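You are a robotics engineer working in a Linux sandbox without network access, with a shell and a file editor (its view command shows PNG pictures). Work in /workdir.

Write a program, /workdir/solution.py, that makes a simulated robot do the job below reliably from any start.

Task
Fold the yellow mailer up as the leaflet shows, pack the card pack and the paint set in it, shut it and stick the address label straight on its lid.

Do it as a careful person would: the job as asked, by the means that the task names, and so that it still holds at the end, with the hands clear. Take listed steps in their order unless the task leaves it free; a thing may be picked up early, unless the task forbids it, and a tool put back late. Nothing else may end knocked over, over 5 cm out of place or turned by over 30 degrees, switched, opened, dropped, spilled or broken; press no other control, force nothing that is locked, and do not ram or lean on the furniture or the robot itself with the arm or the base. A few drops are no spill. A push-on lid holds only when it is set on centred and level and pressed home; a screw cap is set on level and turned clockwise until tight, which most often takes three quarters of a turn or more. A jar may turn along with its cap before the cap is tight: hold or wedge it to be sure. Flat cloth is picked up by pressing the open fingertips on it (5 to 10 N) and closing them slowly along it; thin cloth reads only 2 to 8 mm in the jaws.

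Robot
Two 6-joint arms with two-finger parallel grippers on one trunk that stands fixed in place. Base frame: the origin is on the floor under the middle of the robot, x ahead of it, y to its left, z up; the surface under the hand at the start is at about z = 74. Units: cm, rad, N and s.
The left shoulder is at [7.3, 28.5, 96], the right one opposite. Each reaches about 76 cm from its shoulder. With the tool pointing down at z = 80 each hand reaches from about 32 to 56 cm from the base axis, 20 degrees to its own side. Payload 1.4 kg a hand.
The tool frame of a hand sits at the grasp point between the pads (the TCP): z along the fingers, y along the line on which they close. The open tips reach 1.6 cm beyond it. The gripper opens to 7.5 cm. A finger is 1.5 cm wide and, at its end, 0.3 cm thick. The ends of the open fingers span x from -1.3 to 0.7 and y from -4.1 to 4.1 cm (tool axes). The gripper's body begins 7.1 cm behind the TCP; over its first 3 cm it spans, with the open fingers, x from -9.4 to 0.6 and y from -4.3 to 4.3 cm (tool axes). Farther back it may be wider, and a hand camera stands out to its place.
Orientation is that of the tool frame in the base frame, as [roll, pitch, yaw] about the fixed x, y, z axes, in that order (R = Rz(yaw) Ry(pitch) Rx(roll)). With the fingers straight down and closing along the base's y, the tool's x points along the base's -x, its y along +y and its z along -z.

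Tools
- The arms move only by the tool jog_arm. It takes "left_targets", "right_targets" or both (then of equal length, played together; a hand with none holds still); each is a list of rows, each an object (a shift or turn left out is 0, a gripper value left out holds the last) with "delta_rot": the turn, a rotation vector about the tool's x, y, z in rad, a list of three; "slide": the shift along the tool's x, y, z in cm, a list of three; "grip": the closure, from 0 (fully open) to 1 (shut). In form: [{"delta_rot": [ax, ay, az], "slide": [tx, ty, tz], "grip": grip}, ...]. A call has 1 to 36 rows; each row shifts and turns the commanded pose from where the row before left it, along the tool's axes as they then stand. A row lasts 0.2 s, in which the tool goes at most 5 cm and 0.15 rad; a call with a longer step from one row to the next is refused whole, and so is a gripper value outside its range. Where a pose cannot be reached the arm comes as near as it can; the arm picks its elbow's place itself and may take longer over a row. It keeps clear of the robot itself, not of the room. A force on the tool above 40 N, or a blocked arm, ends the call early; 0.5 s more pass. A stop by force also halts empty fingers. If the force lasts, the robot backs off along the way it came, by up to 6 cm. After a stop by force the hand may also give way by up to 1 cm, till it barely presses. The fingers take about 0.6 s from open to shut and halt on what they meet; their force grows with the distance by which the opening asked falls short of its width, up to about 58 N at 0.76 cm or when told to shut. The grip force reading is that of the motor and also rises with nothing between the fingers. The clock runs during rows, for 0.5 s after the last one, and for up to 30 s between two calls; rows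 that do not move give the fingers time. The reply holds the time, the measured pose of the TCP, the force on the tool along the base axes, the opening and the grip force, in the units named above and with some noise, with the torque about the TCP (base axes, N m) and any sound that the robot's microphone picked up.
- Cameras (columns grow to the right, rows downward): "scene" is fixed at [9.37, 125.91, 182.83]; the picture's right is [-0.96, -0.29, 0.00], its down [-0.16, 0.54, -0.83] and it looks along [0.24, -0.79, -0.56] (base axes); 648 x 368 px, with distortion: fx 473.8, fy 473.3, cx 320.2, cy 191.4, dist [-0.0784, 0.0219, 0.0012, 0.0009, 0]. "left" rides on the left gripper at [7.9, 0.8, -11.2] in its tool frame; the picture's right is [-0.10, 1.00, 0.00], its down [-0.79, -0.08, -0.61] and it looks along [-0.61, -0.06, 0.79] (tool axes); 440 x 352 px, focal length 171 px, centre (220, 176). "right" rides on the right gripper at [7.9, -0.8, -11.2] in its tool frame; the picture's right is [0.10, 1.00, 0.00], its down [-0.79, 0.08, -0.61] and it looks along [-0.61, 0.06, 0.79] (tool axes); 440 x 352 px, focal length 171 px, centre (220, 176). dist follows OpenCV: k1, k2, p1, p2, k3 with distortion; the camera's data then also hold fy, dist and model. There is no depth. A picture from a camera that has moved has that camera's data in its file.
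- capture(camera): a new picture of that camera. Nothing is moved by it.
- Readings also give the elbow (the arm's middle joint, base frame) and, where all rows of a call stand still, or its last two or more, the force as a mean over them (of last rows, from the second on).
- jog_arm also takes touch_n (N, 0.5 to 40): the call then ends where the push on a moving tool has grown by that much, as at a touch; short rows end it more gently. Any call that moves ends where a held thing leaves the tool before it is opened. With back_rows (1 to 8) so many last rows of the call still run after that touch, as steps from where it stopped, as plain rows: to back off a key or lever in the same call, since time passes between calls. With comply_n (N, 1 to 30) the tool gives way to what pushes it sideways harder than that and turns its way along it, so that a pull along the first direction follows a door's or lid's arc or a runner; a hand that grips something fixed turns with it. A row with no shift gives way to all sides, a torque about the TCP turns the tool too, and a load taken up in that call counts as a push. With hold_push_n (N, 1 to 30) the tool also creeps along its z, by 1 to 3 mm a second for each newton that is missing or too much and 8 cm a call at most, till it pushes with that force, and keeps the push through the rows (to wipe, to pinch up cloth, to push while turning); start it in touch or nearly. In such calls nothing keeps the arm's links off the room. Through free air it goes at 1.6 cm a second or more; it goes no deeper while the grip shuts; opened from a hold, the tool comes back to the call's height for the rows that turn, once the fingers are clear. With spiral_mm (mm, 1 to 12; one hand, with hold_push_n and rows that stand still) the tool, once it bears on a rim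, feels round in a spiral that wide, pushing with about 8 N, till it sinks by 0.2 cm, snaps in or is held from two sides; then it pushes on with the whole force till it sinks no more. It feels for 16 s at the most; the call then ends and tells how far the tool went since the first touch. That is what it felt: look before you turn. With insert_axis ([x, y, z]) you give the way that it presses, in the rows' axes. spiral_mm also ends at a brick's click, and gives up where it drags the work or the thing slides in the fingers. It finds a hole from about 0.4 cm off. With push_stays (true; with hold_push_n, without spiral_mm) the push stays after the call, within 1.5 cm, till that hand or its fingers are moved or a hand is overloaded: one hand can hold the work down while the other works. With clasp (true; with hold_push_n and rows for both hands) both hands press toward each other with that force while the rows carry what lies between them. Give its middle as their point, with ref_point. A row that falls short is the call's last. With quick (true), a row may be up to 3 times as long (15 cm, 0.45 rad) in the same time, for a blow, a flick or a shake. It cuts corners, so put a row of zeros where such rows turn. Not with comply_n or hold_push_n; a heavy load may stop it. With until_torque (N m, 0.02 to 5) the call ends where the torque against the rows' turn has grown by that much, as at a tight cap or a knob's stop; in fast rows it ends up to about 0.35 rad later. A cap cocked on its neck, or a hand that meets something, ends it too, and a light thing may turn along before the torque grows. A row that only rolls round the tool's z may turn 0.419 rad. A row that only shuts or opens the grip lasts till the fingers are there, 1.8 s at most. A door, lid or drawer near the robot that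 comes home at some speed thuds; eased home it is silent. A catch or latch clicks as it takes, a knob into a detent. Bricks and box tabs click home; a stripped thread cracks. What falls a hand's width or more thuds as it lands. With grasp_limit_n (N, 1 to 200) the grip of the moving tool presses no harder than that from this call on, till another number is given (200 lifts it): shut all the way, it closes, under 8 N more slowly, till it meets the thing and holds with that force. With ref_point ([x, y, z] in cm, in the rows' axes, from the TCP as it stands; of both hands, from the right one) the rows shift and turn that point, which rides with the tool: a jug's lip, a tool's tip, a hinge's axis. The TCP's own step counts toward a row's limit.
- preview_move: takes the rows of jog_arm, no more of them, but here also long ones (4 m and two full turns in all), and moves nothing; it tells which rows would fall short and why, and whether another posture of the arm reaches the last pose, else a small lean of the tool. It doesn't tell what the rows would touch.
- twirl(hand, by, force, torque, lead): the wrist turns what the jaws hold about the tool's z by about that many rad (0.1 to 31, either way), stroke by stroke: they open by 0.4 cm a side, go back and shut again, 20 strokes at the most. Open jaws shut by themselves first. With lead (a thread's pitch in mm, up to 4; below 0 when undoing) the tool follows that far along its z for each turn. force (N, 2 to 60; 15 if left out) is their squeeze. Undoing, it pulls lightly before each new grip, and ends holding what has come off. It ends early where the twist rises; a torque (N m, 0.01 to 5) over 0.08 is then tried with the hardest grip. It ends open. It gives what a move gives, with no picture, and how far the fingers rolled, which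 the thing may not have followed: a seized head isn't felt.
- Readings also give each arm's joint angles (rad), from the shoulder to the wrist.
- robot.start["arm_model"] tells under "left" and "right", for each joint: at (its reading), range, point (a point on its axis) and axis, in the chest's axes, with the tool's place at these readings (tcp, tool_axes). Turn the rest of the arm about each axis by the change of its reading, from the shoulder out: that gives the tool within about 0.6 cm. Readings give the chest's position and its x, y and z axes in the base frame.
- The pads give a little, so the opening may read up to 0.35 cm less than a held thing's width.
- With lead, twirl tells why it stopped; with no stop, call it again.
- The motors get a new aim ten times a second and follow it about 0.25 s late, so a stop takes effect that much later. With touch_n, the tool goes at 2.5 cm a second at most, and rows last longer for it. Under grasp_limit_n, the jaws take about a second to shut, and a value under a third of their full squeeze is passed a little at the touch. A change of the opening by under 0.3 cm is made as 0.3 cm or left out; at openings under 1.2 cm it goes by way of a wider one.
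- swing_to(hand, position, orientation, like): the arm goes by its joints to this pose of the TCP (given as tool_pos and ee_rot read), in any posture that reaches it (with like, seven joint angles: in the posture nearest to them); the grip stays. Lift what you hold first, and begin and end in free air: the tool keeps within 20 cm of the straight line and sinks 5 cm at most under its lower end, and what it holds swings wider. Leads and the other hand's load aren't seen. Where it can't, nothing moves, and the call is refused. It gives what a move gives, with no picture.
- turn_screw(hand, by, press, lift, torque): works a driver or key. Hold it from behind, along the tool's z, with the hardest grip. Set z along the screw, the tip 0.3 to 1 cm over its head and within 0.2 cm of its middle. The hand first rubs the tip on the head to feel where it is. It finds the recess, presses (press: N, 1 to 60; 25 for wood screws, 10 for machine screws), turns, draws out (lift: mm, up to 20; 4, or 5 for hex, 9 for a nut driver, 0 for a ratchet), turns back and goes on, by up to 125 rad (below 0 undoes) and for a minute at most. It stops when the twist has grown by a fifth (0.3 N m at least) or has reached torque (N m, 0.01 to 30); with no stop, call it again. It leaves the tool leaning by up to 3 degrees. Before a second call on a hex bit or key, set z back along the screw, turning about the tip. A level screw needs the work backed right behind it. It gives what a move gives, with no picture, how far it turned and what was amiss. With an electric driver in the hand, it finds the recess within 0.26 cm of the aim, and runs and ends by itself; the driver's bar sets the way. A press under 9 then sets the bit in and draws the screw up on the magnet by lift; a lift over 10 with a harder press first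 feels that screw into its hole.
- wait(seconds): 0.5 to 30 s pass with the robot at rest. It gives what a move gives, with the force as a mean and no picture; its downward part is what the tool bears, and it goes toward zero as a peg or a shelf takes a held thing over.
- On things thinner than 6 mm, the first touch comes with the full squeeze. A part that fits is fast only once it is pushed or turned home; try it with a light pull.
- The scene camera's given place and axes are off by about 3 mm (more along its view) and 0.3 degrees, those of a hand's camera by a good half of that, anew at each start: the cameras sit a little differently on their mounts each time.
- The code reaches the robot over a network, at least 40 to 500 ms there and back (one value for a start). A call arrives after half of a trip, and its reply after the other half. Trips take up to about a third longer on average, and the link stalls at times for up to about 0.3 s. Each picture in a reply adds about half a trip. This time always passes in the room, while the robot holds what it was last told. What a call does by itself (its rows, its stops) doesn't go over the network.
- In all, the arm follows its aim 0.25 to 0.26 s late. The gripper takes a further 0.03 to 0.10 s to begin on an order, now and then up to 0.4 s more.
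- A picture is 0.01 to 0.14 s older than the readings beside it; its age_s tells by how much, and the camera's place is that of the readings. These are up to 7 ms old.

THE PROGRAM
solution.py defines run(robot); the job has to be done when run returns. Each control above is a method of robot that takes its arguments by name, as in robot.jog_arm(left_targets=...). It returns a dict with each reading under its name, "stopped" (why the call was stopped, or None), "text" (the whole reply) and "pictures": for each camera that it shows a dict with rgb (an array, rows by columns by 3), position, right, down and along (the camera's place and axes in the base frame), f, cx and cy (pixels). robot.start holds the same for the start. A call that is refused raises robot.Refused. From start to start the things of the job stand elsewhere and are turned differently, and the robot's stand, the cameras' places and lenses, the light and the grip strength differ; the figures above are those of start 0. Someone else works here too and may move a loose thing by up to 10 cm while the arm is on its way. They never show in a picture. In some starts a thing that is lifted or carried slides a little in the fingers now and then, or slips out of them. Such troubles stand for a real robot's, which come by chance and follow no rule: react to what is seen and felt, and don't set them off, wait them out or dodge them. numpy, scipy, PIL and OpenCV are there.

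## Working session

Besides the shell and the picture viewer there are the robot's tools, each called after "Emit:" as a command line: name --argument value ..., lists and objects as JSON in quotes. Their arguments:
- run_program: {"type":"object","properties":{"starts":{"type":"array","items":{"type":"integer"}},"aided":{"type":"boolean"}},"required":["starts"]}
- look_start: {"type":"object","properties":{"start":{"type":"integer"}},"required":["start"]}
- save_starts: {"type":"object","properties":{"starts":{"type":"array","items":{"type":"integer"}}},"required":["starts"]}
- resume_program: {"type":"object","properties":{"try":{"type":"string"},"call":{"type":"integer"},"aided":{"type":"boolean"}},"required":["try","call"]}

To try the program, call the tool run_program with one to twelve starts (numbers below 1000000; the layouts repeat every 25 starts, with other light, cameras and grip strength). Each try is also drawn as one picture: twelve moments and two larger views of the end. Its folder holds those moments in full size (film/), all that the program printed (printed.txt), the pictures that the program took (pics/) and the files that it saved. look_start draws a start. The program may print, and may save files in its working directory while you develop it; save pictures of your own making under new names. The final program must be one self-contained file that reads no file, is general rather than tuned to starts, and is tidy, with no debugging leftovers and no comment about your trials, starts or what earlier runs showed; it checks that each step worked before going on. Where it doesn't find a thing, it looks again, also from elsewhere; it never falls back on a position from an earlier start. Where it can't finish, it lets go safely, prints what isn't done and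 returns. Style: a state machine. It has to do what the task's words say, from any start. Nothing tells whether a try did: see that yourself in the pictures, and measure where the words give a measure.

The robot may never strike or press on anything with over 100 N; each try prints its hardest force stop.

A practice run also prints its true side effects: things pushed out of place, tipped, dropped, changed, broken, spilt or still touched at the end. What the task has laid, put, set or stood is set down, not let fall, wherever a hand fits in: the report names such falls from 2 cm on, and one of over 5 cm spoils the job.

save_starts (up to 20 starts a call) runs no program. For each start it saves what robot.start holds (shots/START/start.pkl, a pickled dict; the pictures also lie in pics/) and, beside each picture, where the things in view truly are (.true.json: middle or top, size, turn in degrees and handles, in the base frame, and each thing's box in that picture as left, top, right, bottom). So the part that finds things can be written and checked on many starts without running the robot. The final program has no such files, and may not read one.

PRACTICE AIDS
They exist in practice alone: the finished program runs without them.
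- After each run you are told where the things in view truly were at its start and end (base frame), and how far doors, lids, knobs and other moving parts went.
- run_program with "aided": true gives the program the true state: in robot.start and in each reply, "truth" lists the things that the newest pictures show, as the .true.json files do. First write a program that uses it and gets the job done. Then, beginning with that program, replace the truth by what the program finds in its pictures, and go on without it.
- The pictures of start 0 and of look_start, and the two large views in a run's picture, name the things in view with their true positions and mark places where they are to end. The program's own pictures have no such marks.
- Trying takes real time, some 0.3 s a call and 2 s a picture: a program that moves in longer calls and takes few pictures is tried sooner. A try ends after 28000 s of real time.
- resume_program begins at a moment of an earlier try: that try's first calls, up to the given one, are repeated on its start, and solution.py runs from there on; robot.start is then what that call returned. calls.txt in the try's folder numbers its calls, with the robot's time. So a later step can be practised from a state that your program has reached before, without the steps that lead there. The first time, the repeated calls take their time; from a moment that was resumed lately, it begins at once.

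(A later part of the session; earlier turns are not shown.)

```bash
cd /workdir && ls -R runs/003_start0 | head -80; cat runs/003_start0/calls.txt; cut -c1-400 runs/003_start0/printed.txt | grep -v "^truth" | head -90; tail -1 runs/003_start0/printed.txt | cut -c1-1200
```

```text
runs/003_start0:
calls.txt
film
film.png
pics
printed.txt
solution.py

runs/003_start0/film:
00_0s.png
01_0s.png
02_6s.png
03_6s.png
04_6s.png
05_6s.png
06_12s.png
07_12s.png
08_12s.png
09_12s.png
10_14s.png
11_14s.png

runs/003_start0/pics:
000_left.json
000_left.png
000_right.json
000_right.png
000_scene.json
000_scene.png
003_left.json
003_left.png
006_left.json
006_left.png
008_left.json
008_left.png
010_left.json
010_left.png
013_left.json
013_left.png
015_left.json
015_left.png
1 1.5 s jog_arm
2 3.8 s jog_arm
3 4.0 s capture
4 5.9 s jog_arm
5 6.2 s capture
6 7.7 s jog_arm
7 8.0 s capture
8 9.8 s jog_arm
9 10.0 s capture
10 11.5 s jog_arm
11 11.8 s capture
12 13.6 s jog_arm
13 13.9 s capture
14 14.3 s preview_move
/workdir/runs/003_start0 ['Refused', '_answer', '_n', 'start']
['stopped', 'text', 'time', 'left_tool_pos', 'left_ee_rot', 'left_wrist_force', 'left_ft_torque', 'left_opening', 'left_finger_force', 'left_joint angles', 'left_elbow', 'right_tool_pos', 'right_ee_rot', 'right_wrist_force', 'right_ft_torque', 'right_opening', 'right_finger_force', 'right_joint angles', 'right_elbow', 'chest position', 'chest axes', 'truth', 'pictures', 'arm_model']
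cmd [ 30. -40. 100.] [3.142 0.    3.142] real 1.48 []
time: 1.5
left_tool_pos: [27.35, 0.55, 95.79]
left_ee_rot: [-3.14, 0.007, 3.138]
left_wrist_force: [0.0, 0.5, -0.2]
left_ft_torque: [-0.02, 0.02, 0.01]
left_opening: 7.51
left_finger_force: 0.0
left_joint angles: [0.853, 0.463, 0.0, 1.34, 1.333, 1.574, 0.852]
left_elbow: [15.02, 19.61, 119.6]
right_tool_pos: [30.12, -40.0, 99.64]
right_ee_rot: [3.135, -0.012, 3.138]
right_wrist_force: [1.7, -0.3, 0.1]
right_ft_torque: [0.01, 0.01, -0.03]
right_opening: 7.51
right_finger_force: 0.0
right_joint angles: [-0.34, 0.127, 0.0, 1.627, 1.401, 1.567, -0.335]
right_elbow: [11.09, -31.79, 122.18]
right joints allow a turn about the tool's z of: [2.443, -1.745]
chest position: [0.0, -0.0, 95.99]
chest axes: [[1.0, 0.0, 0.0], [0.0, 1.0, 0.0], [0.0, 0.0, 1.0]]
cmd [40, 10, 100] [3.142 0.8   3.142] real 2.06 []
time: 3.8
left_tool_pos: [40.04, 9.77, 99.83]
left_ee_rot: [-3.137, 0.791, -3.136]
left_wrist_force: [2.2, -3.3, 1.1]
left_ft_torque: [-0.02, 0.02, 0.03]
left_opening: 7.51
left_finger_force: 0.0
left_joint angles: [0.672, 0.024, 0.0, 1.864, 0.585, 2.026, 0.513]
left_elbow: [8.1, 28.4, 122.39]
right_tool_pos: [30.11, -40.0, 99.65]
right_ee_rot: [3.135, -0.012, 3.138]
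right_wrist_force: [0.8, 0.1, -1.0]
right_ft_torque: [-0.03, -0.02, -0.01]
right_opening: 7.51
right_finger_force: 0.1
right_joint angles: [-0.34, 0.127, 0.0, 1.625, 1.401, 1.567, -0.335]
right_elbow: [11.09, -31.79, 122.18]
left joints allow a turn about the tool's z of: [2.618, -1.571]
chest position: [0.0, -0.0, 95.99]
chest axes: [[1.0, 0.0, 0.0], [0.0, 1.0, 0.0], [0.0, 0.0, 1.0]]
cap 1.4117250442504883 ['stopped', 'text', 'taken', 'truth', 'pictures'] taken
cmd [52, 10, 100] [3.142 1.1   3.142] real 1.4 []
time: 5.9
left_tool_pos: [51.74, 9.98, 100.15]
left_ee_rot: [-3.136, 1.101, -3.138]
left_wrist_force: [1.1, -1.5, 0.9]
left_ft_torque: [0.01, 0.07, 0.05]
left_opening: 7.51
left_finger_force: 0.1
left_joint angles: [0.546, 0.218, 0.0, 1.848, 0.04, 2.051, 0.271]
left_elbow: [12.6, 25.99, 121.83]
right_tool_pos: [30.11, -40.01, 99.65]
right_ee_rot: [3.135, -0.012, 3.138]
right_wrist_force: [0.3, 0.2, -0.9]
right_ft_torque: [-0.02, -0.05, -0.05]
right_opening: 7.51
right_finger_force: 0.0
right_joint angles: [-0.34, 0.127, 0.0, 1.625, 1.401, 1.567, -0.335]
right_elbow: [11.09, -31.79, 122.18]
left joints allow a turn about the tool's z of: [2.269, -1.745]
chest position: [0.0, -0.0, 95.99]
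chest axes: [[1.0, 0.0, 0.0], [0.0, 1.0, 0.0], [0.0, 0.0, 1.0]]
cap 1.640181541442871 ['stopped', 'text', 'taken', 'truth', 'pictures'] taken
cmd [58, 5, 98] [3.142 1.2   3.142] real 1.61 []
time: 7.7
left_tool_pos: [57.8, 5.37, 98.18]
left_ee_rot: [-3.135, 1.197, -3.135]
left_wrist_force: [-3.4, 2.6, 0.3]
left_ft_torque: [-0.03, 0.03, 0.02]
left_opening: 7.51
left_finger_force: 0.0
left_joint angles: [0.576, 0.494, 0.0, 1.63, -0.115, 2.103, 0.236]
left_elbow: [18.2, 22.09, 119.3]
right_tool_pos: [30.11, -40.01, 99.66]
right_ee_rot: [3.135, -0.011, 3.138]
right_wrist_force: [0.5, 0.6, -0.9]
right_ft_torque: [-0.01, 0.0, 0.0]
right_opening: 7.51
right_finger_force: 0.0
right_joint angles: [-0.34, 0.127, 0.0, 1.625, 1.401, 1.567, -0.335]
right_elbow: [11.09, -31.79, 122.18]
left joints allow a turn about the tool's z of: [2.269, -1.745]
chest position: [0.0, -0.0, 95.99]
chest axes: [[1.0, 0.0, 0.0], [0.0, 1.0, 0.0], [0.0, 0.0, 1.0]]
cap 1.180027723312378 ['stopped', 'text', 'taken', 'truth', 'pictures'] taken
cmd [58, -5, 98] [3.142 1.2   3.142] real 1.5 []
{'stopped': None, 'text': 'left hand would fall short: row 1 (row 1: joint 4 at its end (1 is at the shoulder); short by 17.5 cm and 0.0 rad; no clear posture reaches the last pose from here)', 'left hand would fall short': 'row 1 (row 1: joint 4 at its end (1 is at the shoulder); short by 17.5 cm and 0.0 rad; no clear posture reaches the last pose from here)', 'truth': [{'name': 'yellow mailer', 'centre': [45.9, -10.2, 74.1], 'size': [18.6, 11.8, 0.3], 'yaw': -168.0, 'tilt': 0, 'foot_top_z': [74.0, 74.3]}, {'name': 'card pack', 'centre': [36.8, -51.2, 76.0], 'size': [9.0, 5.6, 1.8], 'yaw': -77.0, 'tilt': 0, 'foot_top_z': [75.1, 76.9]}, {'name': 'yellow mailer inside', 'top': [46.0, -10.5, 74.3], 'size': [14.2, 9.1], 'yaw':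 -168.0}, {'name': 'paint set', 'centre': [46.7, -49.7, 76.0], 'size': [8.8, 5.0, 1.8], 'yaw': -84.0, 'tilt': 0, 'foot_top_z': [75.1, 76.9]}, {'name': 'address label', 'centre': [38.2, 21.8, 81.5], 'size': [7.0, 9.0, 0.0], 'yaw': -115.0, 'tilt': 0, 'foot_top_z': [81.4, 81.6]}, {'name': 'yellow mailer left front ear', 'centre': [55.4, 0.9, 74.1], 'handles': [[57.5, 1.0, 74.1]], 'moves': 'turns', 'axis': [0.21, -0.98, 0.0], 'pivot': [52.8, 0.6, 74.1], 'now': -0.0, 
```

View /workdir/runs/003_start0/film.png

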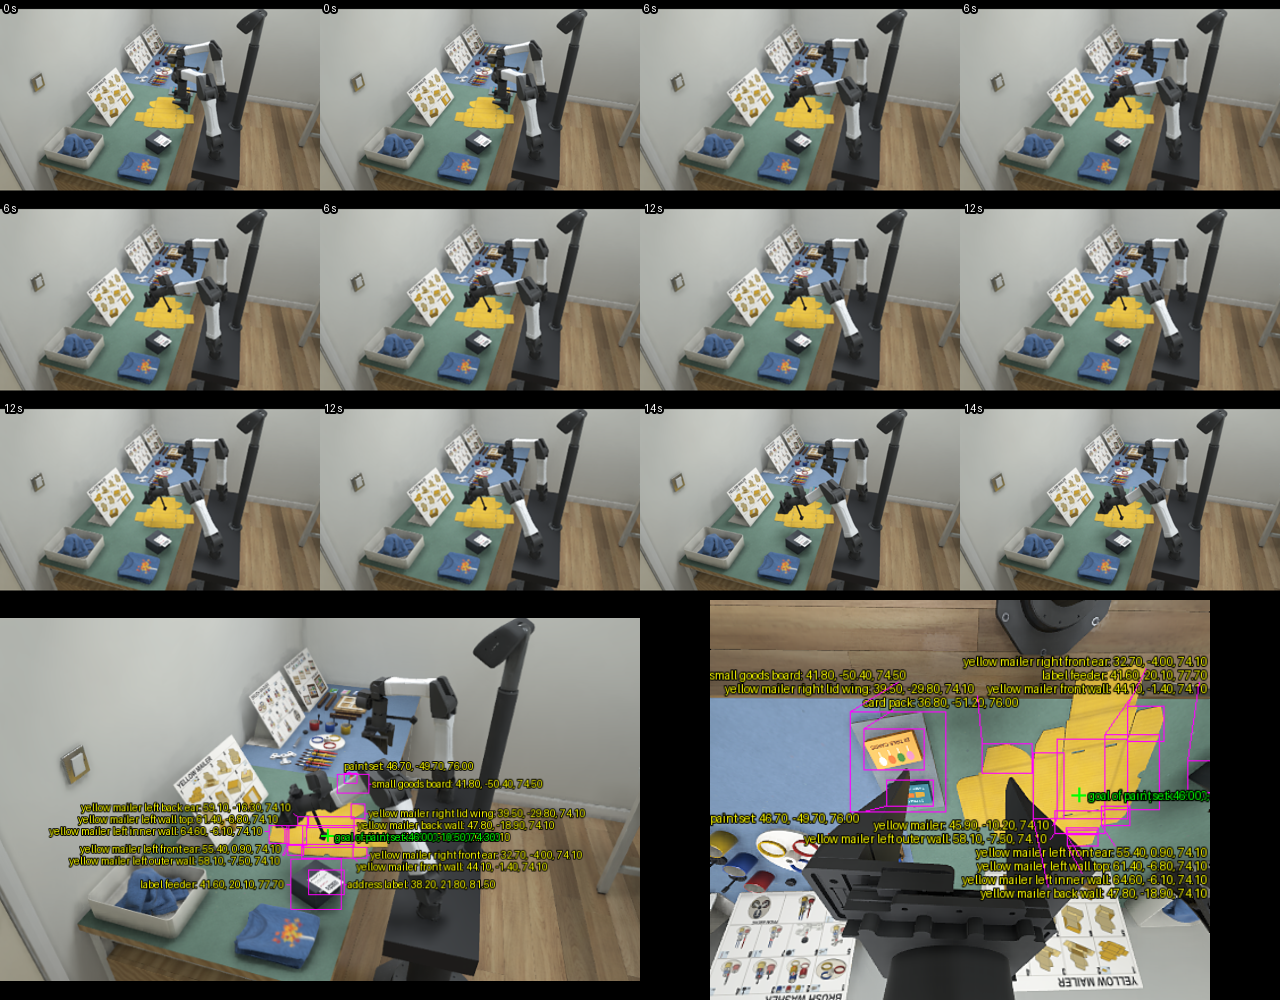

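```bash
cd /workdir && cat > dev/mont.py <<'E'
import sys
from PIL import Image, ImageDraw
def mont(files,out,cols=3,scale=1.0,rot=False,crop=None):
    ims=[]
    for f in files:
        im=Image.open(f).convert('RGB')
        if crop: im=im.crop(crop)
        if rot and im.width<=440: im=im.rotate(180)
        im=im.resize((int(im.width*scale),int(im.height*scale)),Image.LANCZOS)
        ImageDraw.Draw(im).text((3,3),f.split('/')[-1][:-4],fill=(255,0,0))
        ims.append(im)
    w=max(i.width for i in ims);h=max(i.height for i in ims)
    W=Image.new('RGB',(w*min(cols,len(ims)),h*((len(ims)+cols-1)//cols)))
    for i,im in enumerate(ims): W.paste(im,((i%cols)*w,(i//cols)*h))
    W.save(out)
if __name__=='__main__':
    import argparse
    a=argparse.ArgumentParser();a.add_argument('f',nargs='+');a.add_argument('-o',default='/workdir/v/m.png');a.add_argument('-c',type=int,default=3);a.add_argument('-s',type=float,default=1);a.add_argument('-r',action='store_true');a.add_argument('--crop',type=int,nargs=4)
    x=a.parse_args();mont(x.f,x.o,x.c,x.s,x.r,x.crop)
E
python3 dev/mont.py runs/003_start0/pics/0{03,06,08,10,13,15}_left.png -r -s 1.4
```

```text
(no output)
```

View /workdir/v/m.png

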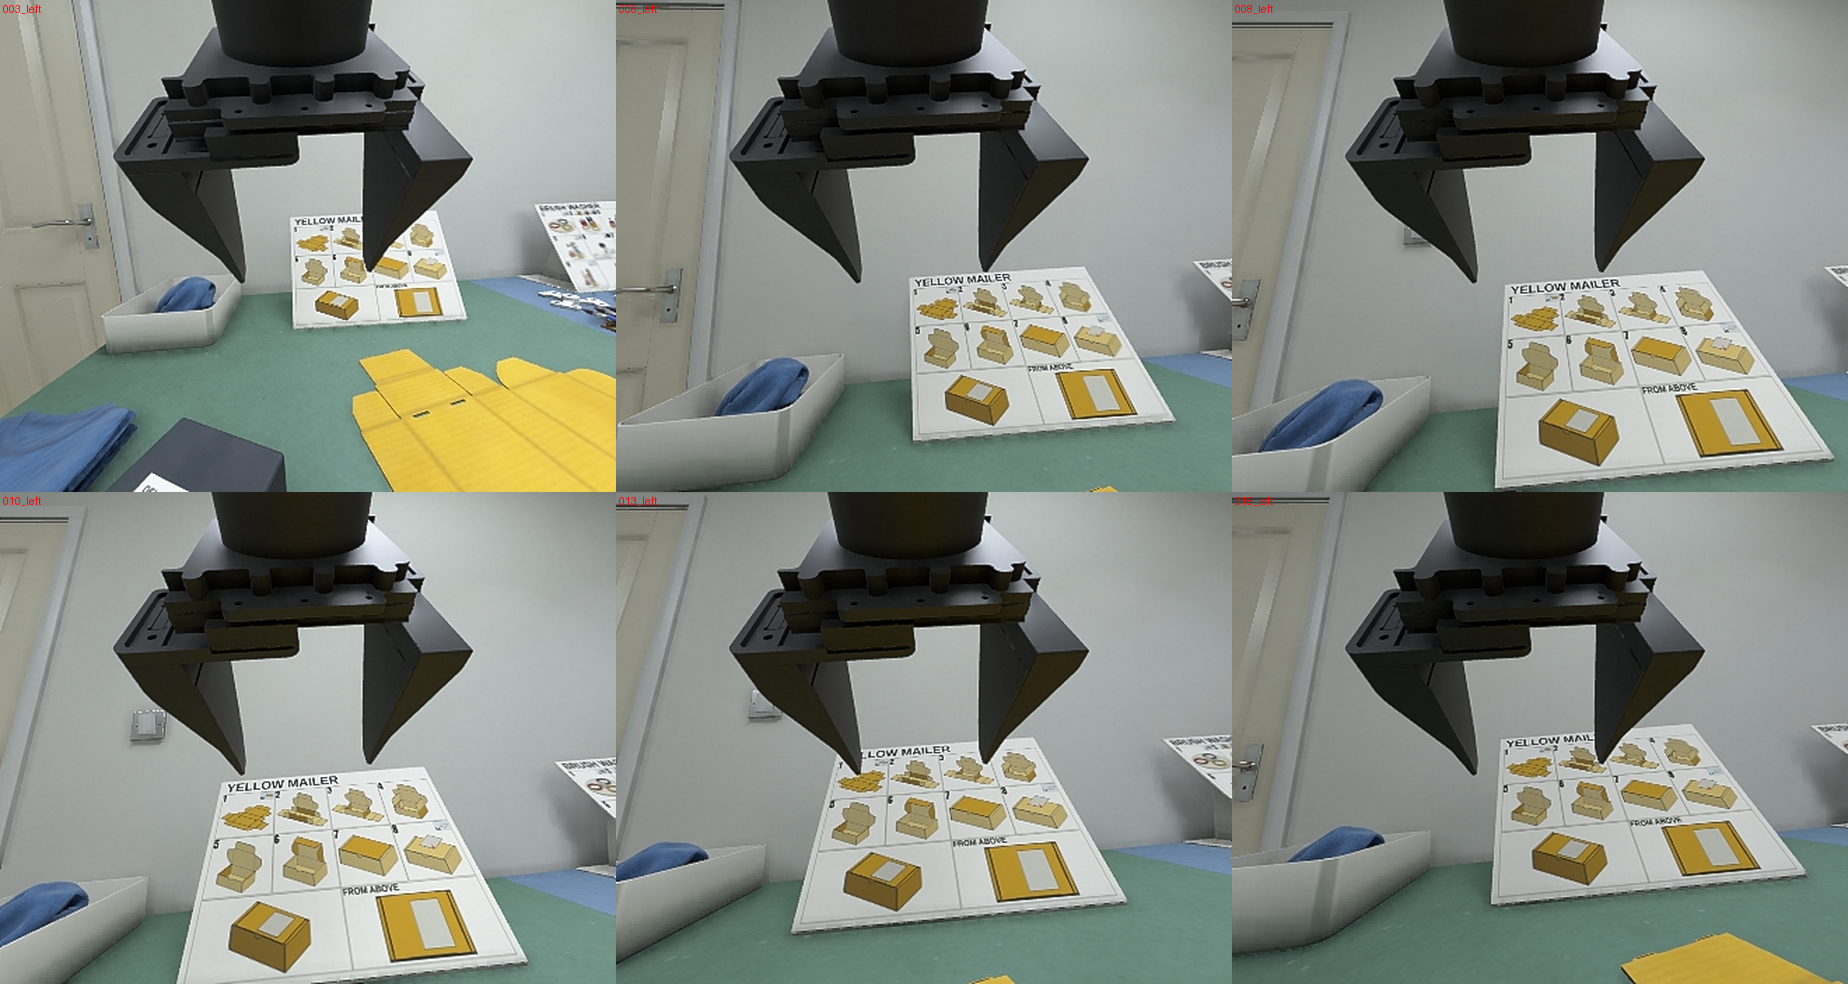

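```bash
cd /workdir && cat > dev/u.py <<'E'
import numpy as np, pickle, json, cv2
np.set_printoptions(precision=2,suppress=True,linewidth=160)
def start(s): return pickle.load(open(f'/workdir/shots/{s}/start.pkl','rb'))
def truth(s):
    T={}
    for c in ['scene','left','right']:
        for t in json.load(open(f'/workdir/shots/{s}/pics/000_{c}.true.json'))['things']: T[t['name']]=t
    return T
def loadpic(f):
    p=json.load(open(f[:-4]+'.json'))
    p={k:(np.array(v) if isinstance(v,list) else v) for k,v in p.items()}
    p['rgb']=cv2.imread(f)[:,:,::-1].copy(); return p
def KD(p): return np.array([[p['f'],0,p['cx']],[0,p.get('fy',p['f']),p['cy']],[0,0,1.]]),np.array(p.get('dist',[0,0,0,0,0]),float)
def ray(p,uv):
    K,D=KD(p); n=cv2.undistortPoints(np.array(uv,float).reshape(-1,1,2),K,D).reshape(-1,2)
    return n[:,:1]*p['right']+n[:,1:]*p['down']+p['along']
def onz(p,uv,z):
    d=ray(p,uv); return p['position']+d*((z-p['position'][2])/d[:,2:])
E
cd dev && python3 -c "
from u import *
for s,uv in [(23,[[1448-1296,649-368],[1557-1296,544-368]]),(15,[[355,847-736],[470,905-736]]),(0,[[222,238],[272,180]]),(19,[[979-648,102],[1126-648,174]]),(18,[[167,141],[298,93]])]:
    print(s,onz(start(s)['pictures']['scene'],uv,74))
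"
```

```text
23 [[ 83.46  16.27  74.  ]
 [ 64.2  -25.04  74.  ]]
15 [[ 74.12  23.9   74.  ]
 [ 73.3  -16.5   74.  ]]
0 [[ 80.69  10.47  74.  ]
 [ 77.58 -30.72  74.  ]]
19 [[ 66.83   7.93  74.  ]
 [ 86.02 -36.32  74.  ]]
18 [[ 68.67  20.31  74.  ]
 [ 65.32 -22.06  74.  ]]
```

```bash
cat > /workdir/solution.py <<'E'
import numpy as np, os, time
from scipy.spatial.transform import Rotation as Ro
def pose(r,h): return np.array(r[h+'_tool_pos']), Ro.from_euler('xyz',r[h+'_ee_rot']).as_matrix()
def rows(p0,R0,p1,R1,v=3.,w=0.12):
    rv=Ro.from_matrix(R0.T@R1).as_rotvec()
    n=int(max(1,np.ceil(np.linalg.norm(p1-p0)/v),np.ceil(np.linalg.norm(rv)/w)))
    out=[];R=R0
    for i in range(n):
        out.append({'slide':[float(x) for x in R.T@(p1-p0)/n],'delta_rot':[float(x) for x in rv/n]})
        R=R@Ro.from_rotvec(rv/n).as_matrix()
    return out
D=np.array([[-1,0,0],[0,1,0],[0,0,-1.]])
def run(robot):
    r=robot.start
    def go(h,p0,R0,p1,R1):
        r=robot.jog_arm(**{h+'_targets':rows(p0,R0,np.array(p1,float),R1)},touch_n=20)
        print(p1,r[h+'_tool_pos'],r['stopped'])
        return r
    p,R=pose(r,'left')
    for p1,pit in [([55,10,105],-1.0),([69,10,104],-1.0),([69,-6,104],-1.0),([66,-6,96],-1.0),([66,10,96],-1.0),([62,5,87],-1.0),([62,-8,87],-1.0)]:
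        R1=Ro.from_euler('y',pit).as_matrix()@D
        r=go('left',p,R,p1,R1); p=np.array(p1,float);R=R1
        c=robot.capture(camera='left')
E
```

```text
(no output)
```

Emit:
run_program --starts '[18]' --aided true

```text
start 18: the program ran to its end; ended at 44 s after 14 calls; force stops 0; side effects: none; picture: runs/004_start18/film.png
truly, at the start (base frame, cm): yellow mailer middle [34.6, -13.4, 74.2], turned -104.0 degrees; card pack middle [29.4, -50.9, 76.0], turned 8.0 degrees; yellow mailer inside top [35.0, -13.5, 74.3], turned -104.0 degrees; paint set middle [28.7, -41.0, 76.1], turned 1.0 degrees; address label middle [41.2, 22.6, 81.5], turned -87.0 degrees; folded painting t-shirt middle [37.0, 41.5, 77.1], turned -89.0 degrees; small goods board middle [29.0, -45.9, 74.6], turned 4.0 degrees; folded painting t-shirt middle [38.0, 41.9, 75.0], turned -91.0 degrees; yellow mailer right inner wall middle [30.0, -32.0, 74.1], turned to -0.0 degrees (shut 90.0, open 0.0); yellow mailer right wall top middle [30.8, -28.8, 74.2], turned to -0.0 degrees (shut 90.0, open 0.0); label feeder middle [45.0, 22.7, 77.7], turned -87.0 degrees; yellow mailer right outer wall middle [31.6, -25.5, 74.2], turned to 0.0 degrees (shut 90.0, open 0.0); yellow mailer right back ear middle [40.4, -26.8, 74.1], turned to 0.0 degrees (shut 90.0, open 0.0); yellow mailer right front ear middle [23.3, -22.6, 74.2], turned to -0.0 degrees (shut 90.0, open 0.0); yellow mailer right lid wing middle [49.4, -27.9, 74.1], turned to 0.0 degrees (shut 90.0, open 0.0); yellow mailer back wall middle [43.3, -15.6, 74.1], turned to 0.0 degrees (shut 90.0, open 0.0)
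truly, at the end (base frame, cm): yellow mailer middle [34.6, -13.4, 74.2], turned -104.0 degrees; card pack middle [29.4, -50.9, 76.0], turned 8.0 degrees; yellow mailer inside top [35.0, -13.5, 74.3], turned -104.0 degrees; paint set middle [28.7, -41.0, 76.1], turned 1.0 degrees; address label middle [41.2, 22.6, 81.5], turned -87.0 degrees; mailer leaflet middle [75.9, -2.5, 87.3], turned -94.0 degrees; yellow mailer left lid wing middle [54.5, -7.6, 74.1], turned to 0.0 degrees (shut 90.0, open 0.0); small goods board middle [29.0, -45.9, 74.6], turned 4.0 degrees; yellow mailer left back ear middle [46.0, -4.3, 74.1], turned to 0.0 degrees (shut 90.0, open 0.0); yellow mailer right inner wall middle [30.0, -32.0, 74.1], turned to -0.0 degrees (shut 90.0, open 0.0); label feeder middle [45.0, 22.7, 77.7], turned -87.0 degrees; yellow mailer left inner wall middle [39.2, 5.1, 74.2], turned to -0.0 degrees (shut 90.0, open 0.0); yellow mailer right wall top middle [30.8, -28.8, 74.2], turned to -0.0 degrees (shut 90.0, open 0.0); yellow mailer left wall top middle [38.4, 1.9, 74.2], turned to -0.0 degrees (shut 90.0, open 0.0); yellow mailer right outer wall middle [31.6, -25.5, 74.2], turned to 0.0 degrees (shut 90.0, open 0.0); yellow mailer left outer wall middle [37.6, -1.4, 74.2], turned to -0.0 degrees (shut 90.0, open 0.0)
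truly, parts that move: yellow mailer right inner wall turns from 90 (shut) to 0 (open) degrees: -0 at the start, -0 to -0 on the way, -0 at the end; yellow mailer right wall top turns from 90 (shut) to 0 (open) degrees: -0 at the start, -0 to -0 on the way, -0 at the end; yellow mailer right outer wall turns from 90 (shut) to 0 (open) degrees: 0 at the start, 0 to 0 on the way, 0 at the end; yellow mailer right back ear turns from 90 (shut) to 0 (open) degrees: 0 at the start, 0 to 0 on the way, 0 at the end; yellow mailer right front ear turns from 90 (shut) to 0 (open) degrees: -0 at the start, -0 to -0 on the way, -0 at the end; yellow mailer right lid wing turns from 90 (shut) to 0 (open) degrees: 0 at the start, 0 to 0 on the way, 0 at the end; yellow mailer back wall turns from 90 (shut) to 0 (open) degrees: 0 at the start, 0 to 0 on the way, 0 at the end; yellow mailer left inner wall turns from 90 (shut) to 0 (open) degrees: -0 at the start, -0 to -0 on the way, -0 at the end
[55, 10, 105] [54.85, 10.33, 105.17] None
[69, 10, 104] [66.89, 9.83, 106.06] None
[69, -6, 104] [66.65, 9.55, 104.05] None
[66, -6, 96] [63.88, 9.3, 95.27] None
[66, 10, 96] [63.77, 25.08, 95.13] None
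[62, 5, 87] [59.83, 20.45, 87.68] None
[62, -8, 87] [59.64, 7.5, 87.56] None
```

```bash
cd /workdir && python3 dev/mont.py $(ls runs/004_start18/pics/*_left.png | tail -6) -r -s 1.5
```

```text
(no output)
```

View /workdir/v/m.png

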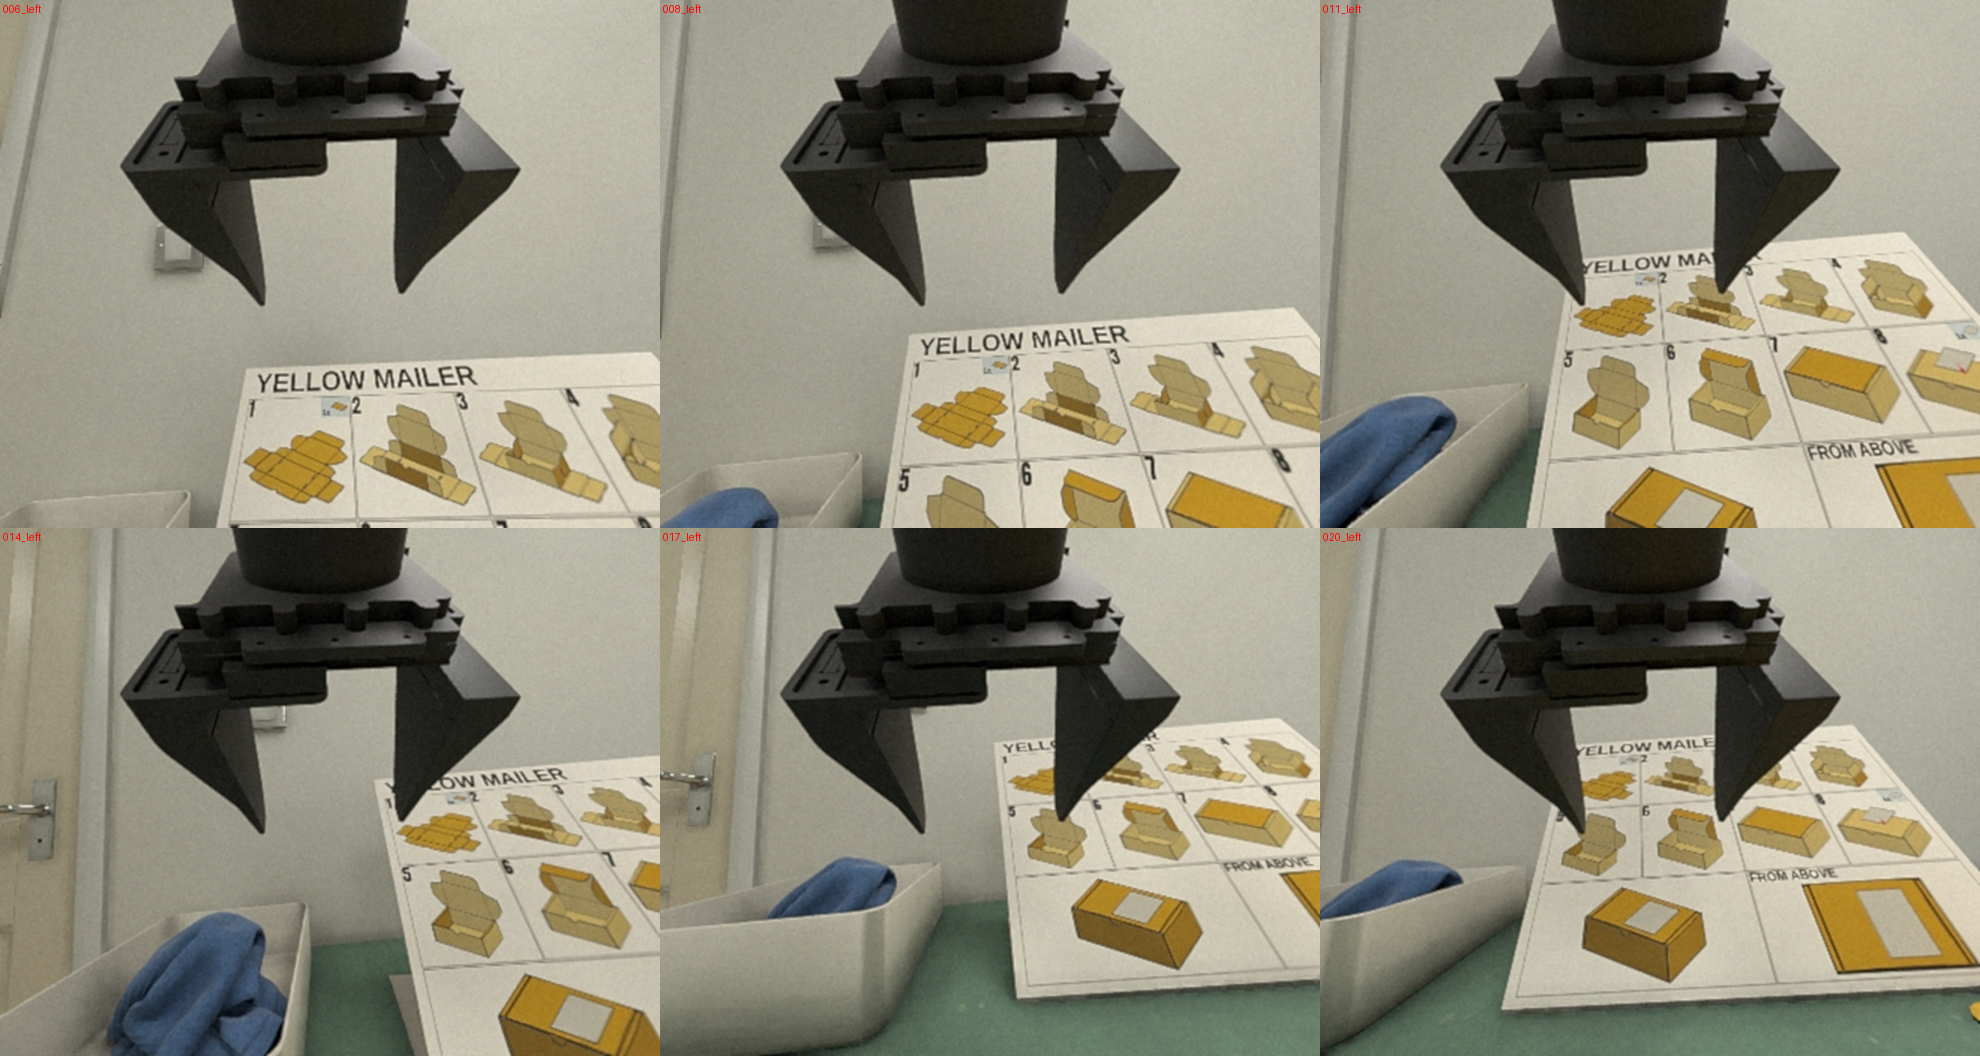

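```bash
cd /workdir && python3 - <<'E'
import sys; sys.path.insert(0,'dev')
from PIL import Image
def c(f,box,s):
    im=Image.open(f).convert('RGB').rotate(180).crop(box); return im.resize((int(im.width*s),int(im.height*s)),Image.BICUBIC)
a=c('runs/004_start18/pics/006_left.png',(150,240,440,352),6)
b=c('runs/004_start18/pics/011_left.png',(140,160,440,310),6)
W=Image.new('RGB',(1800,a.height+b.height));W.paste(a,(0,0));W.paste(b,(0,a.height));W.save('v/m.png')
E
```

```text
(no output)
```

View /workdir/v/m.png

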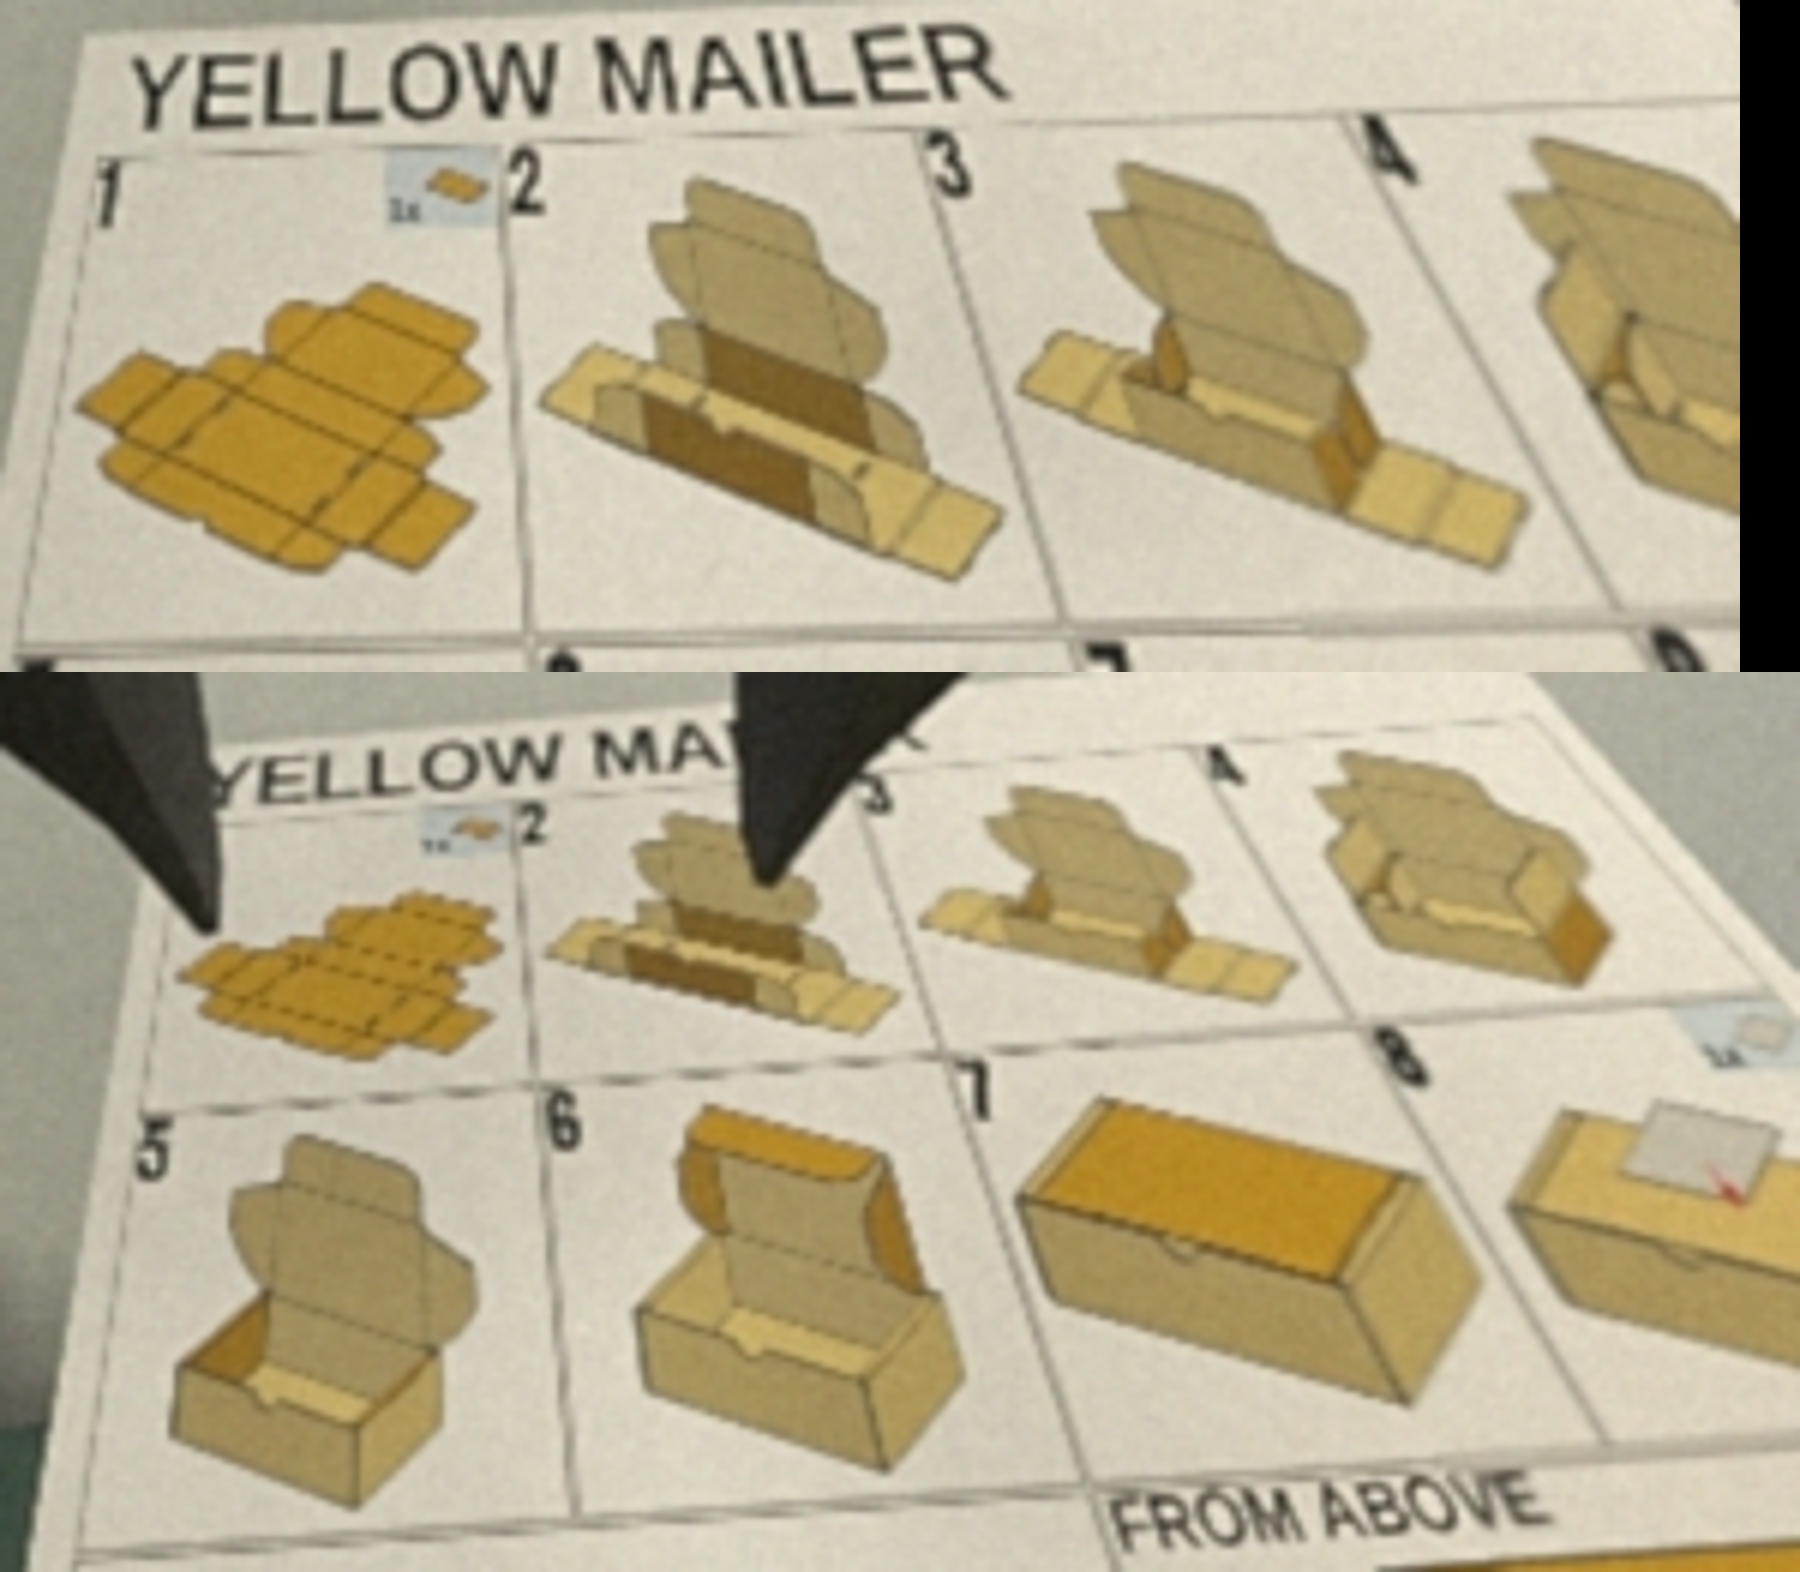

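```bash
cd /workdir/dev && cat > geo.py <<'E'
from u import *
from collections import defaultdict
from scipy.optimize import least_squares
acc=defaultdict(list)
for s in range(25):
    T=truth(s); m=T['yellow mailer']; a=np.radians(m['yaw'])
    R=np.array([[np.cos(a),-np.sin(a),0],[np.sin(a),np.cos(a),0],[0,0,1]])
    for n,t in T.items():
        if n.startswith('yellow mailer '):
            for k in ['centre','pivot','top']:
                if k in t: acc[n,k].append(R.T@(np.array(t[k])-[*m['centre'][:2],74]))
            if 'handles' in t: acc[n,'handle'].append(R.T@(np.array(t['handles'][0])-[*m['centre'][:2],74]))
        elif not n in('yellow mailer','card pack','paint set','address label','small goods board'): acc[n,str(t.get('size'))].append(np.array(t['centre']))
for k in sorted(acc): print(k,len(acc[k]),np.mean(acc[k],0),np.std(acc[k],0))
E
python3 geo.py
```

```text
('folded painting t-shirt', '[18.9, 22.9, 2.1]') 3 [39.33 46.77 75.7 ] [2.62 3.92 0.99]
('label feeder', '[12.0, 11.8, 7.5]') 8 [47.49 28.07 77.7 ] [5.32 8.15 0.  ]
('yellow mailer back wall', 'centre') 13 [-0.01  8.97  0.11] [0.06 0.03 0.03]
('yellow mailer back wall', 'pivot') 13 [0.   5.9  0.11] [0.05 0.04 0.03]
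('yellow mailer front wall', 'centre') 22 [ 0.   -8.92  0.11] [0.06 0.03 0.03]
('yellow mailer front wall', 'pivot') 22 [-0.01 -5.92  0.11] [0.05 0.04 0.03]
('yellow mailer inside', 'top') 25 [-0.01  0.38  0.3 ] [0.05 0.04 0.  ]
('yellow mailer left back ear', 'centre') 11 [-11.61   8.83   0.12] [0.05 0.09 0.04]
('yellow mailer left back ear', 'handle') 11 [-13.69   8.44   0.12] [0.06 0.11 0.04]
('yellow mailer left back ear', 'pivot') 11 [-8.99  9.02  0.12] [0.05 0.06 0.04]
('yellow mailer left front ear', 'centre') 23 [-11.6   -8.82   0.11] [0.07 0.08 0.03]
('yellow mailer left front ear', 'handle') 23 [-13.68  -8.45   0.11] [0.07 0.08 0.03]
('yellow mailer left front ear', 'pivot') 23 [-8.99 -9.04  0.11] [0.07 0.08 0.03]
('yellow mailer left inner wall', 'centre') 16 [-19.11  -0.02   0.12] [0.04 0.13 0.04]
('yellow mailer left inner wall', 'handle') 16 [-21.35  -0.02   0.12] [0.05 0.13 0.04]
('yellow mailer left inner wall', 'pivot') 16 [-16.11  -0.01   0.12] [0.04 0.12 0.04]
('yellow mailer left lid wing', 'centre') 5 [-10.48  17.84   0.12] [0.11 0.08 0.04]
('yellow mailer left lid wing', 'handle') 5 [-12.62  19.04   0.12] [0.1  0.11 0.04]
('yellow mailer left lid wing', 'pivot') 5 [-8.24 17.57  0.12] [0.11 0.08 0.04]
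('yellow mailer left outer wall', 'centre') 21 [-12.4    0.     0.12] [0.04 0.09 0.04]
('yellow mailer left outer wall', 'pivot') 21 [-9.33  0.    0.12] [0.05 0.06 0.04]
('yellow mailer left wall top', 'centre') 20 [-15.8   -0.01   0.11] [0.04 0.11 0.04]
('yellow mailer left wall top', 'pivot') 20 [-15.45  -0.02   0.11] [0.05 0.11 0.04]
('yellow mailer lid', 'centre') 2 [-0.12 17.73  0.1 ] [0.   0.02 0.  ]
('yellow mailer lid', 'pivot') 2 [-0.09 11.97  0.1 ] [0.02 0.01 0.  ]
('yellow mailer right back ear', 'centre') 13 [11.59  8.8   0.1 ] [0.06 0.04 0.  ]
('yellow mailer right back ear', 'handle') 13 [13.68  8.43  0.1 ] [0.06 0.04 0.  ]
('yellow mailer right back ear', 'pivot') 13 [8.98 9.03 0.1 ] [0.06 0.03 0.  ]
('yellow mailer right front ear', 'centre') 22 [11.61 -8.83  0.11] [0.06 0.07 0.03]
('yellow mailer right front ear', 'handle') 22 [13.68 -8.44  0.11] [0.06 0.07 0.03]
('yellow mailer right front ear', 'pivot') 22 [ 8.99 -9.04  0.11] [0.05 0.05 0.03]
('yellow mailer right inner wall', 'centre') 19 [19.11 -0.01  0.1 ] [0.03 0.08 0.  ]
('yellow mailer right inner wall', 'handle') 19 [21.35  0.    0.1 ] [0.04 0.1  0.  ]
('yellow mailer right inner wall', 'pivot') 19 [16.11  0.01  0.12] [0.04 0.07 0.04]
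('yellow mailer right lid wing', 'centre') 8 [10.46 17.82  0.1 ] [0.08 0.03 0.  ]
('yellow mailer right lid wing', 'handle') 8 [12.6  19.05  0.1 ] [0.08 0.06 0.  ]
('yellow mailer right lid wing', 'pivot') 8 [ 8.2  17.56  0.1 ] [0.08 0.05 0.  ]
('yellow mailer right outer wall', 'centre') 23 [12.4  -0.    0.12] [0.04 0.07 0.04]
('yellow mailer right outer wall', 'pivot') 23 [ 9.33 -0.01  0.12] [0.04 0.05 0.04]
('yellow mailer right wall top', 'centre') 22 [15.78 -0.01  0.12] [0.05 0.08 0.04]
('yellow mailer right wall top', 'pivot') 22 [15.43 -0.01  0.12] [0.04 0.08 0.04]
('yellow mailer tuck flap', 'centre') 2 [-0.15 26.17  0.1 ] [0.03 0.06 0.  ]
('yellow mailer tuck flap', 'handle') 2 [-0.14 28.08  0.1 ] [0.03 0.03 0.  ]
('yellow mailer tuck flap', 'pivot') 2 [-0.15 23.46  0.1 ] [0.02 0.02 0.  ]
```

```bash
pip list 2>/dev/null | head -40; which gcc g++ clang; cd /workdir/dev && cat > k.py <<'E'
import numpy as np
from scipy.spatial.transform import Rotation as Ro
X,Y,Z=np.eye(3)
def V(*a): return np.array(a,float)
def unit(v): v=np.asarray(v,float); return v/np.linalg.norm(v)
def rot(axis,deg): return Ro.from_rotvec(unit(axis)*np.radians(deg)).as_matrix()
def T(R=None,p=None):
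    M=np.eye(4)
    if R is not None: M[:3,:3]=R
    if p is not None: M[:3,3]=p
    return M
def inv(M): return T(M[:3,:3].T,-M[:3,:3].T@M[:3,3])
def ap(M,P): return np.asarray(P,float)@M[:3,:3].T+M[:3,3]
def aim(z,x=None,y=None):
    z=unit(z)
    if x is not None: x=unit(x-z*np.dot(x,z)); y=np.cross(z,x)
    else: y=unit(y-z*np.dot(y,z)); x=np.cross(y,z)
    return np.column_stack([x,y,z])
SIDE={'left':1,'right':-1}
LIM=np.array([[-2.58,3.02],[-1.536,2.06],[0.035,3.054],[-1.536,1.536],[0.035,3.107],[-2.06,2.06]])
R0=np.array([[0,0,1],[0,1,0],[-1,0,0.]])
def Rx(a): c,s=np.cos(a),np.sin(a); return np.array([[1,0,0],[0,c,-s],[0,s,c]])
def Ry(a): c,s=np.cos(a),np.sin(a); return np.array([[c,0,s],[0,1,0],[-s,0,c]])
def Rz(a): c,s=np.cos(a),np.sin(a); return np.array([[c,-s,0],[s,c,0],[0,0,1]])
def fk(h,q,pts=False):
    s=SIDE[h]; R=Rz(-s*q[0]); p=V(6,30*s,96)+R@V(2,0,0); P=[p]
    R=R@Ry(q[1]); p=p+R@V(0,0,26.4); P.append(p)
    R=R@Ry(q[2]-np.pi/2); p=p+R@V(24.5,0,6); P.append(p)
    R=R@Ry(q[3]); p=p+R@V(7.4,0,0); P.append(p); R5=R
    R=R@Rz(s*(q[4]-np.pi/2))@Rx(-s*q[5]); p=p+R@V(16.63,0,-4.4)
    M=T(R@R0,p)
    return (M,P,R5) if pts else M
def ik(h,M):
    s=SIDE[h]; R=M[:3,:3]@R0.T; W=M[:3,3]-R@V(16.63,0,-4.4)-V(6,30*s,96)
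    a=np.arctan2(W[1],W[0]); L=Rz(-a)@R
    yaw=np.arcsin(np.clip(L[1,0],-1,1)); pit=np.arctan2(-L[2,0],L[0,0])
    N=(Ry(pit)@Rz(yaw)).T@L; roll=np.arctan2(N[2,1],N[1,1])
    u=np.hypot(W[0],W[1])-2-7.4*np.cos(pit); w=W[2]+7.4*np.sin(pit)
    l1,l2=26.4,np.hypot(24.5,6); d=np.hypot(u,w)
    c=(d*d-l1*l1-l2*l2)/(2*l1*l2); e=np.arccos(np.clip(c,-1,1))
    q2=np.arctan2(u,w)-np.arctan2(l2*np.sin(e),l1+l2*np.cos(e))
    q3=e+np.arctan2(6,24.5)
    q=V(-s*a,q2,q3,pit-q2-(q3-np.pi/2),s*yaw+np.pi/2,-s*roll)
    margin=min(np.min(q-LIM[:,0]),np.min(LIM[:,1]-q),(l1+l2-d)/10)
    return q,margin
if __name__=='__main__':
    from u import *
    for s in range(3):
        d=start(s)
        for h in SIDE:
            q=np.delete(d[h+'_joint angles'],2); M=fk(h,q)
            print(M[:3,3]-d[h+'_tool_pos'],Ro.from_matrix(M[:3,:3].T@Ro.from_euler('xyz',d[h+'_ee_rot']).as_matrix()).magnitude(),ik(h,M)[0]-q)
E
python3 k.py
```

```text
[ 0.04  0.   -0.02] 0.002804049890869663 [ 0. -0. -0.  0.  0.  0.]
[ 0.   -0.03 -0.  ] 0.0011784538376857028 [ 0.  0. -0.  0.  0.  0.]
[0.03 0.03 0.  ] 0.002659725860923344 [ 0.  0. -0.  0.  0. -0.]
[0.02 0.03 0.02] 0.0034573122187197738 [ 0. -0.  0.  0.  0.  0.]
[-0.03  0.02  0.02] 0.0009193650648185121 [ 0.  0.  0. -0.  0.  0.]
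[-0.01 -0.02  0.03] 0.0006777104456077006 [-0.  0. -0.  0.  0. -0.]which: no gcc in (/usr/local/sbin:/usr/local/bin:/usr/sbin:/usr/bin:/sbin:/bin)
which: no g++ in (/usr/local/sbin:/usr/local/bin:/usr/sbin:/usr/bin:/sbin:/bin)
which: no clang in (/usr/local/sbin:/usr/local/bin:/usr/sbin:/usr/bin:/sbin:/bin)
```

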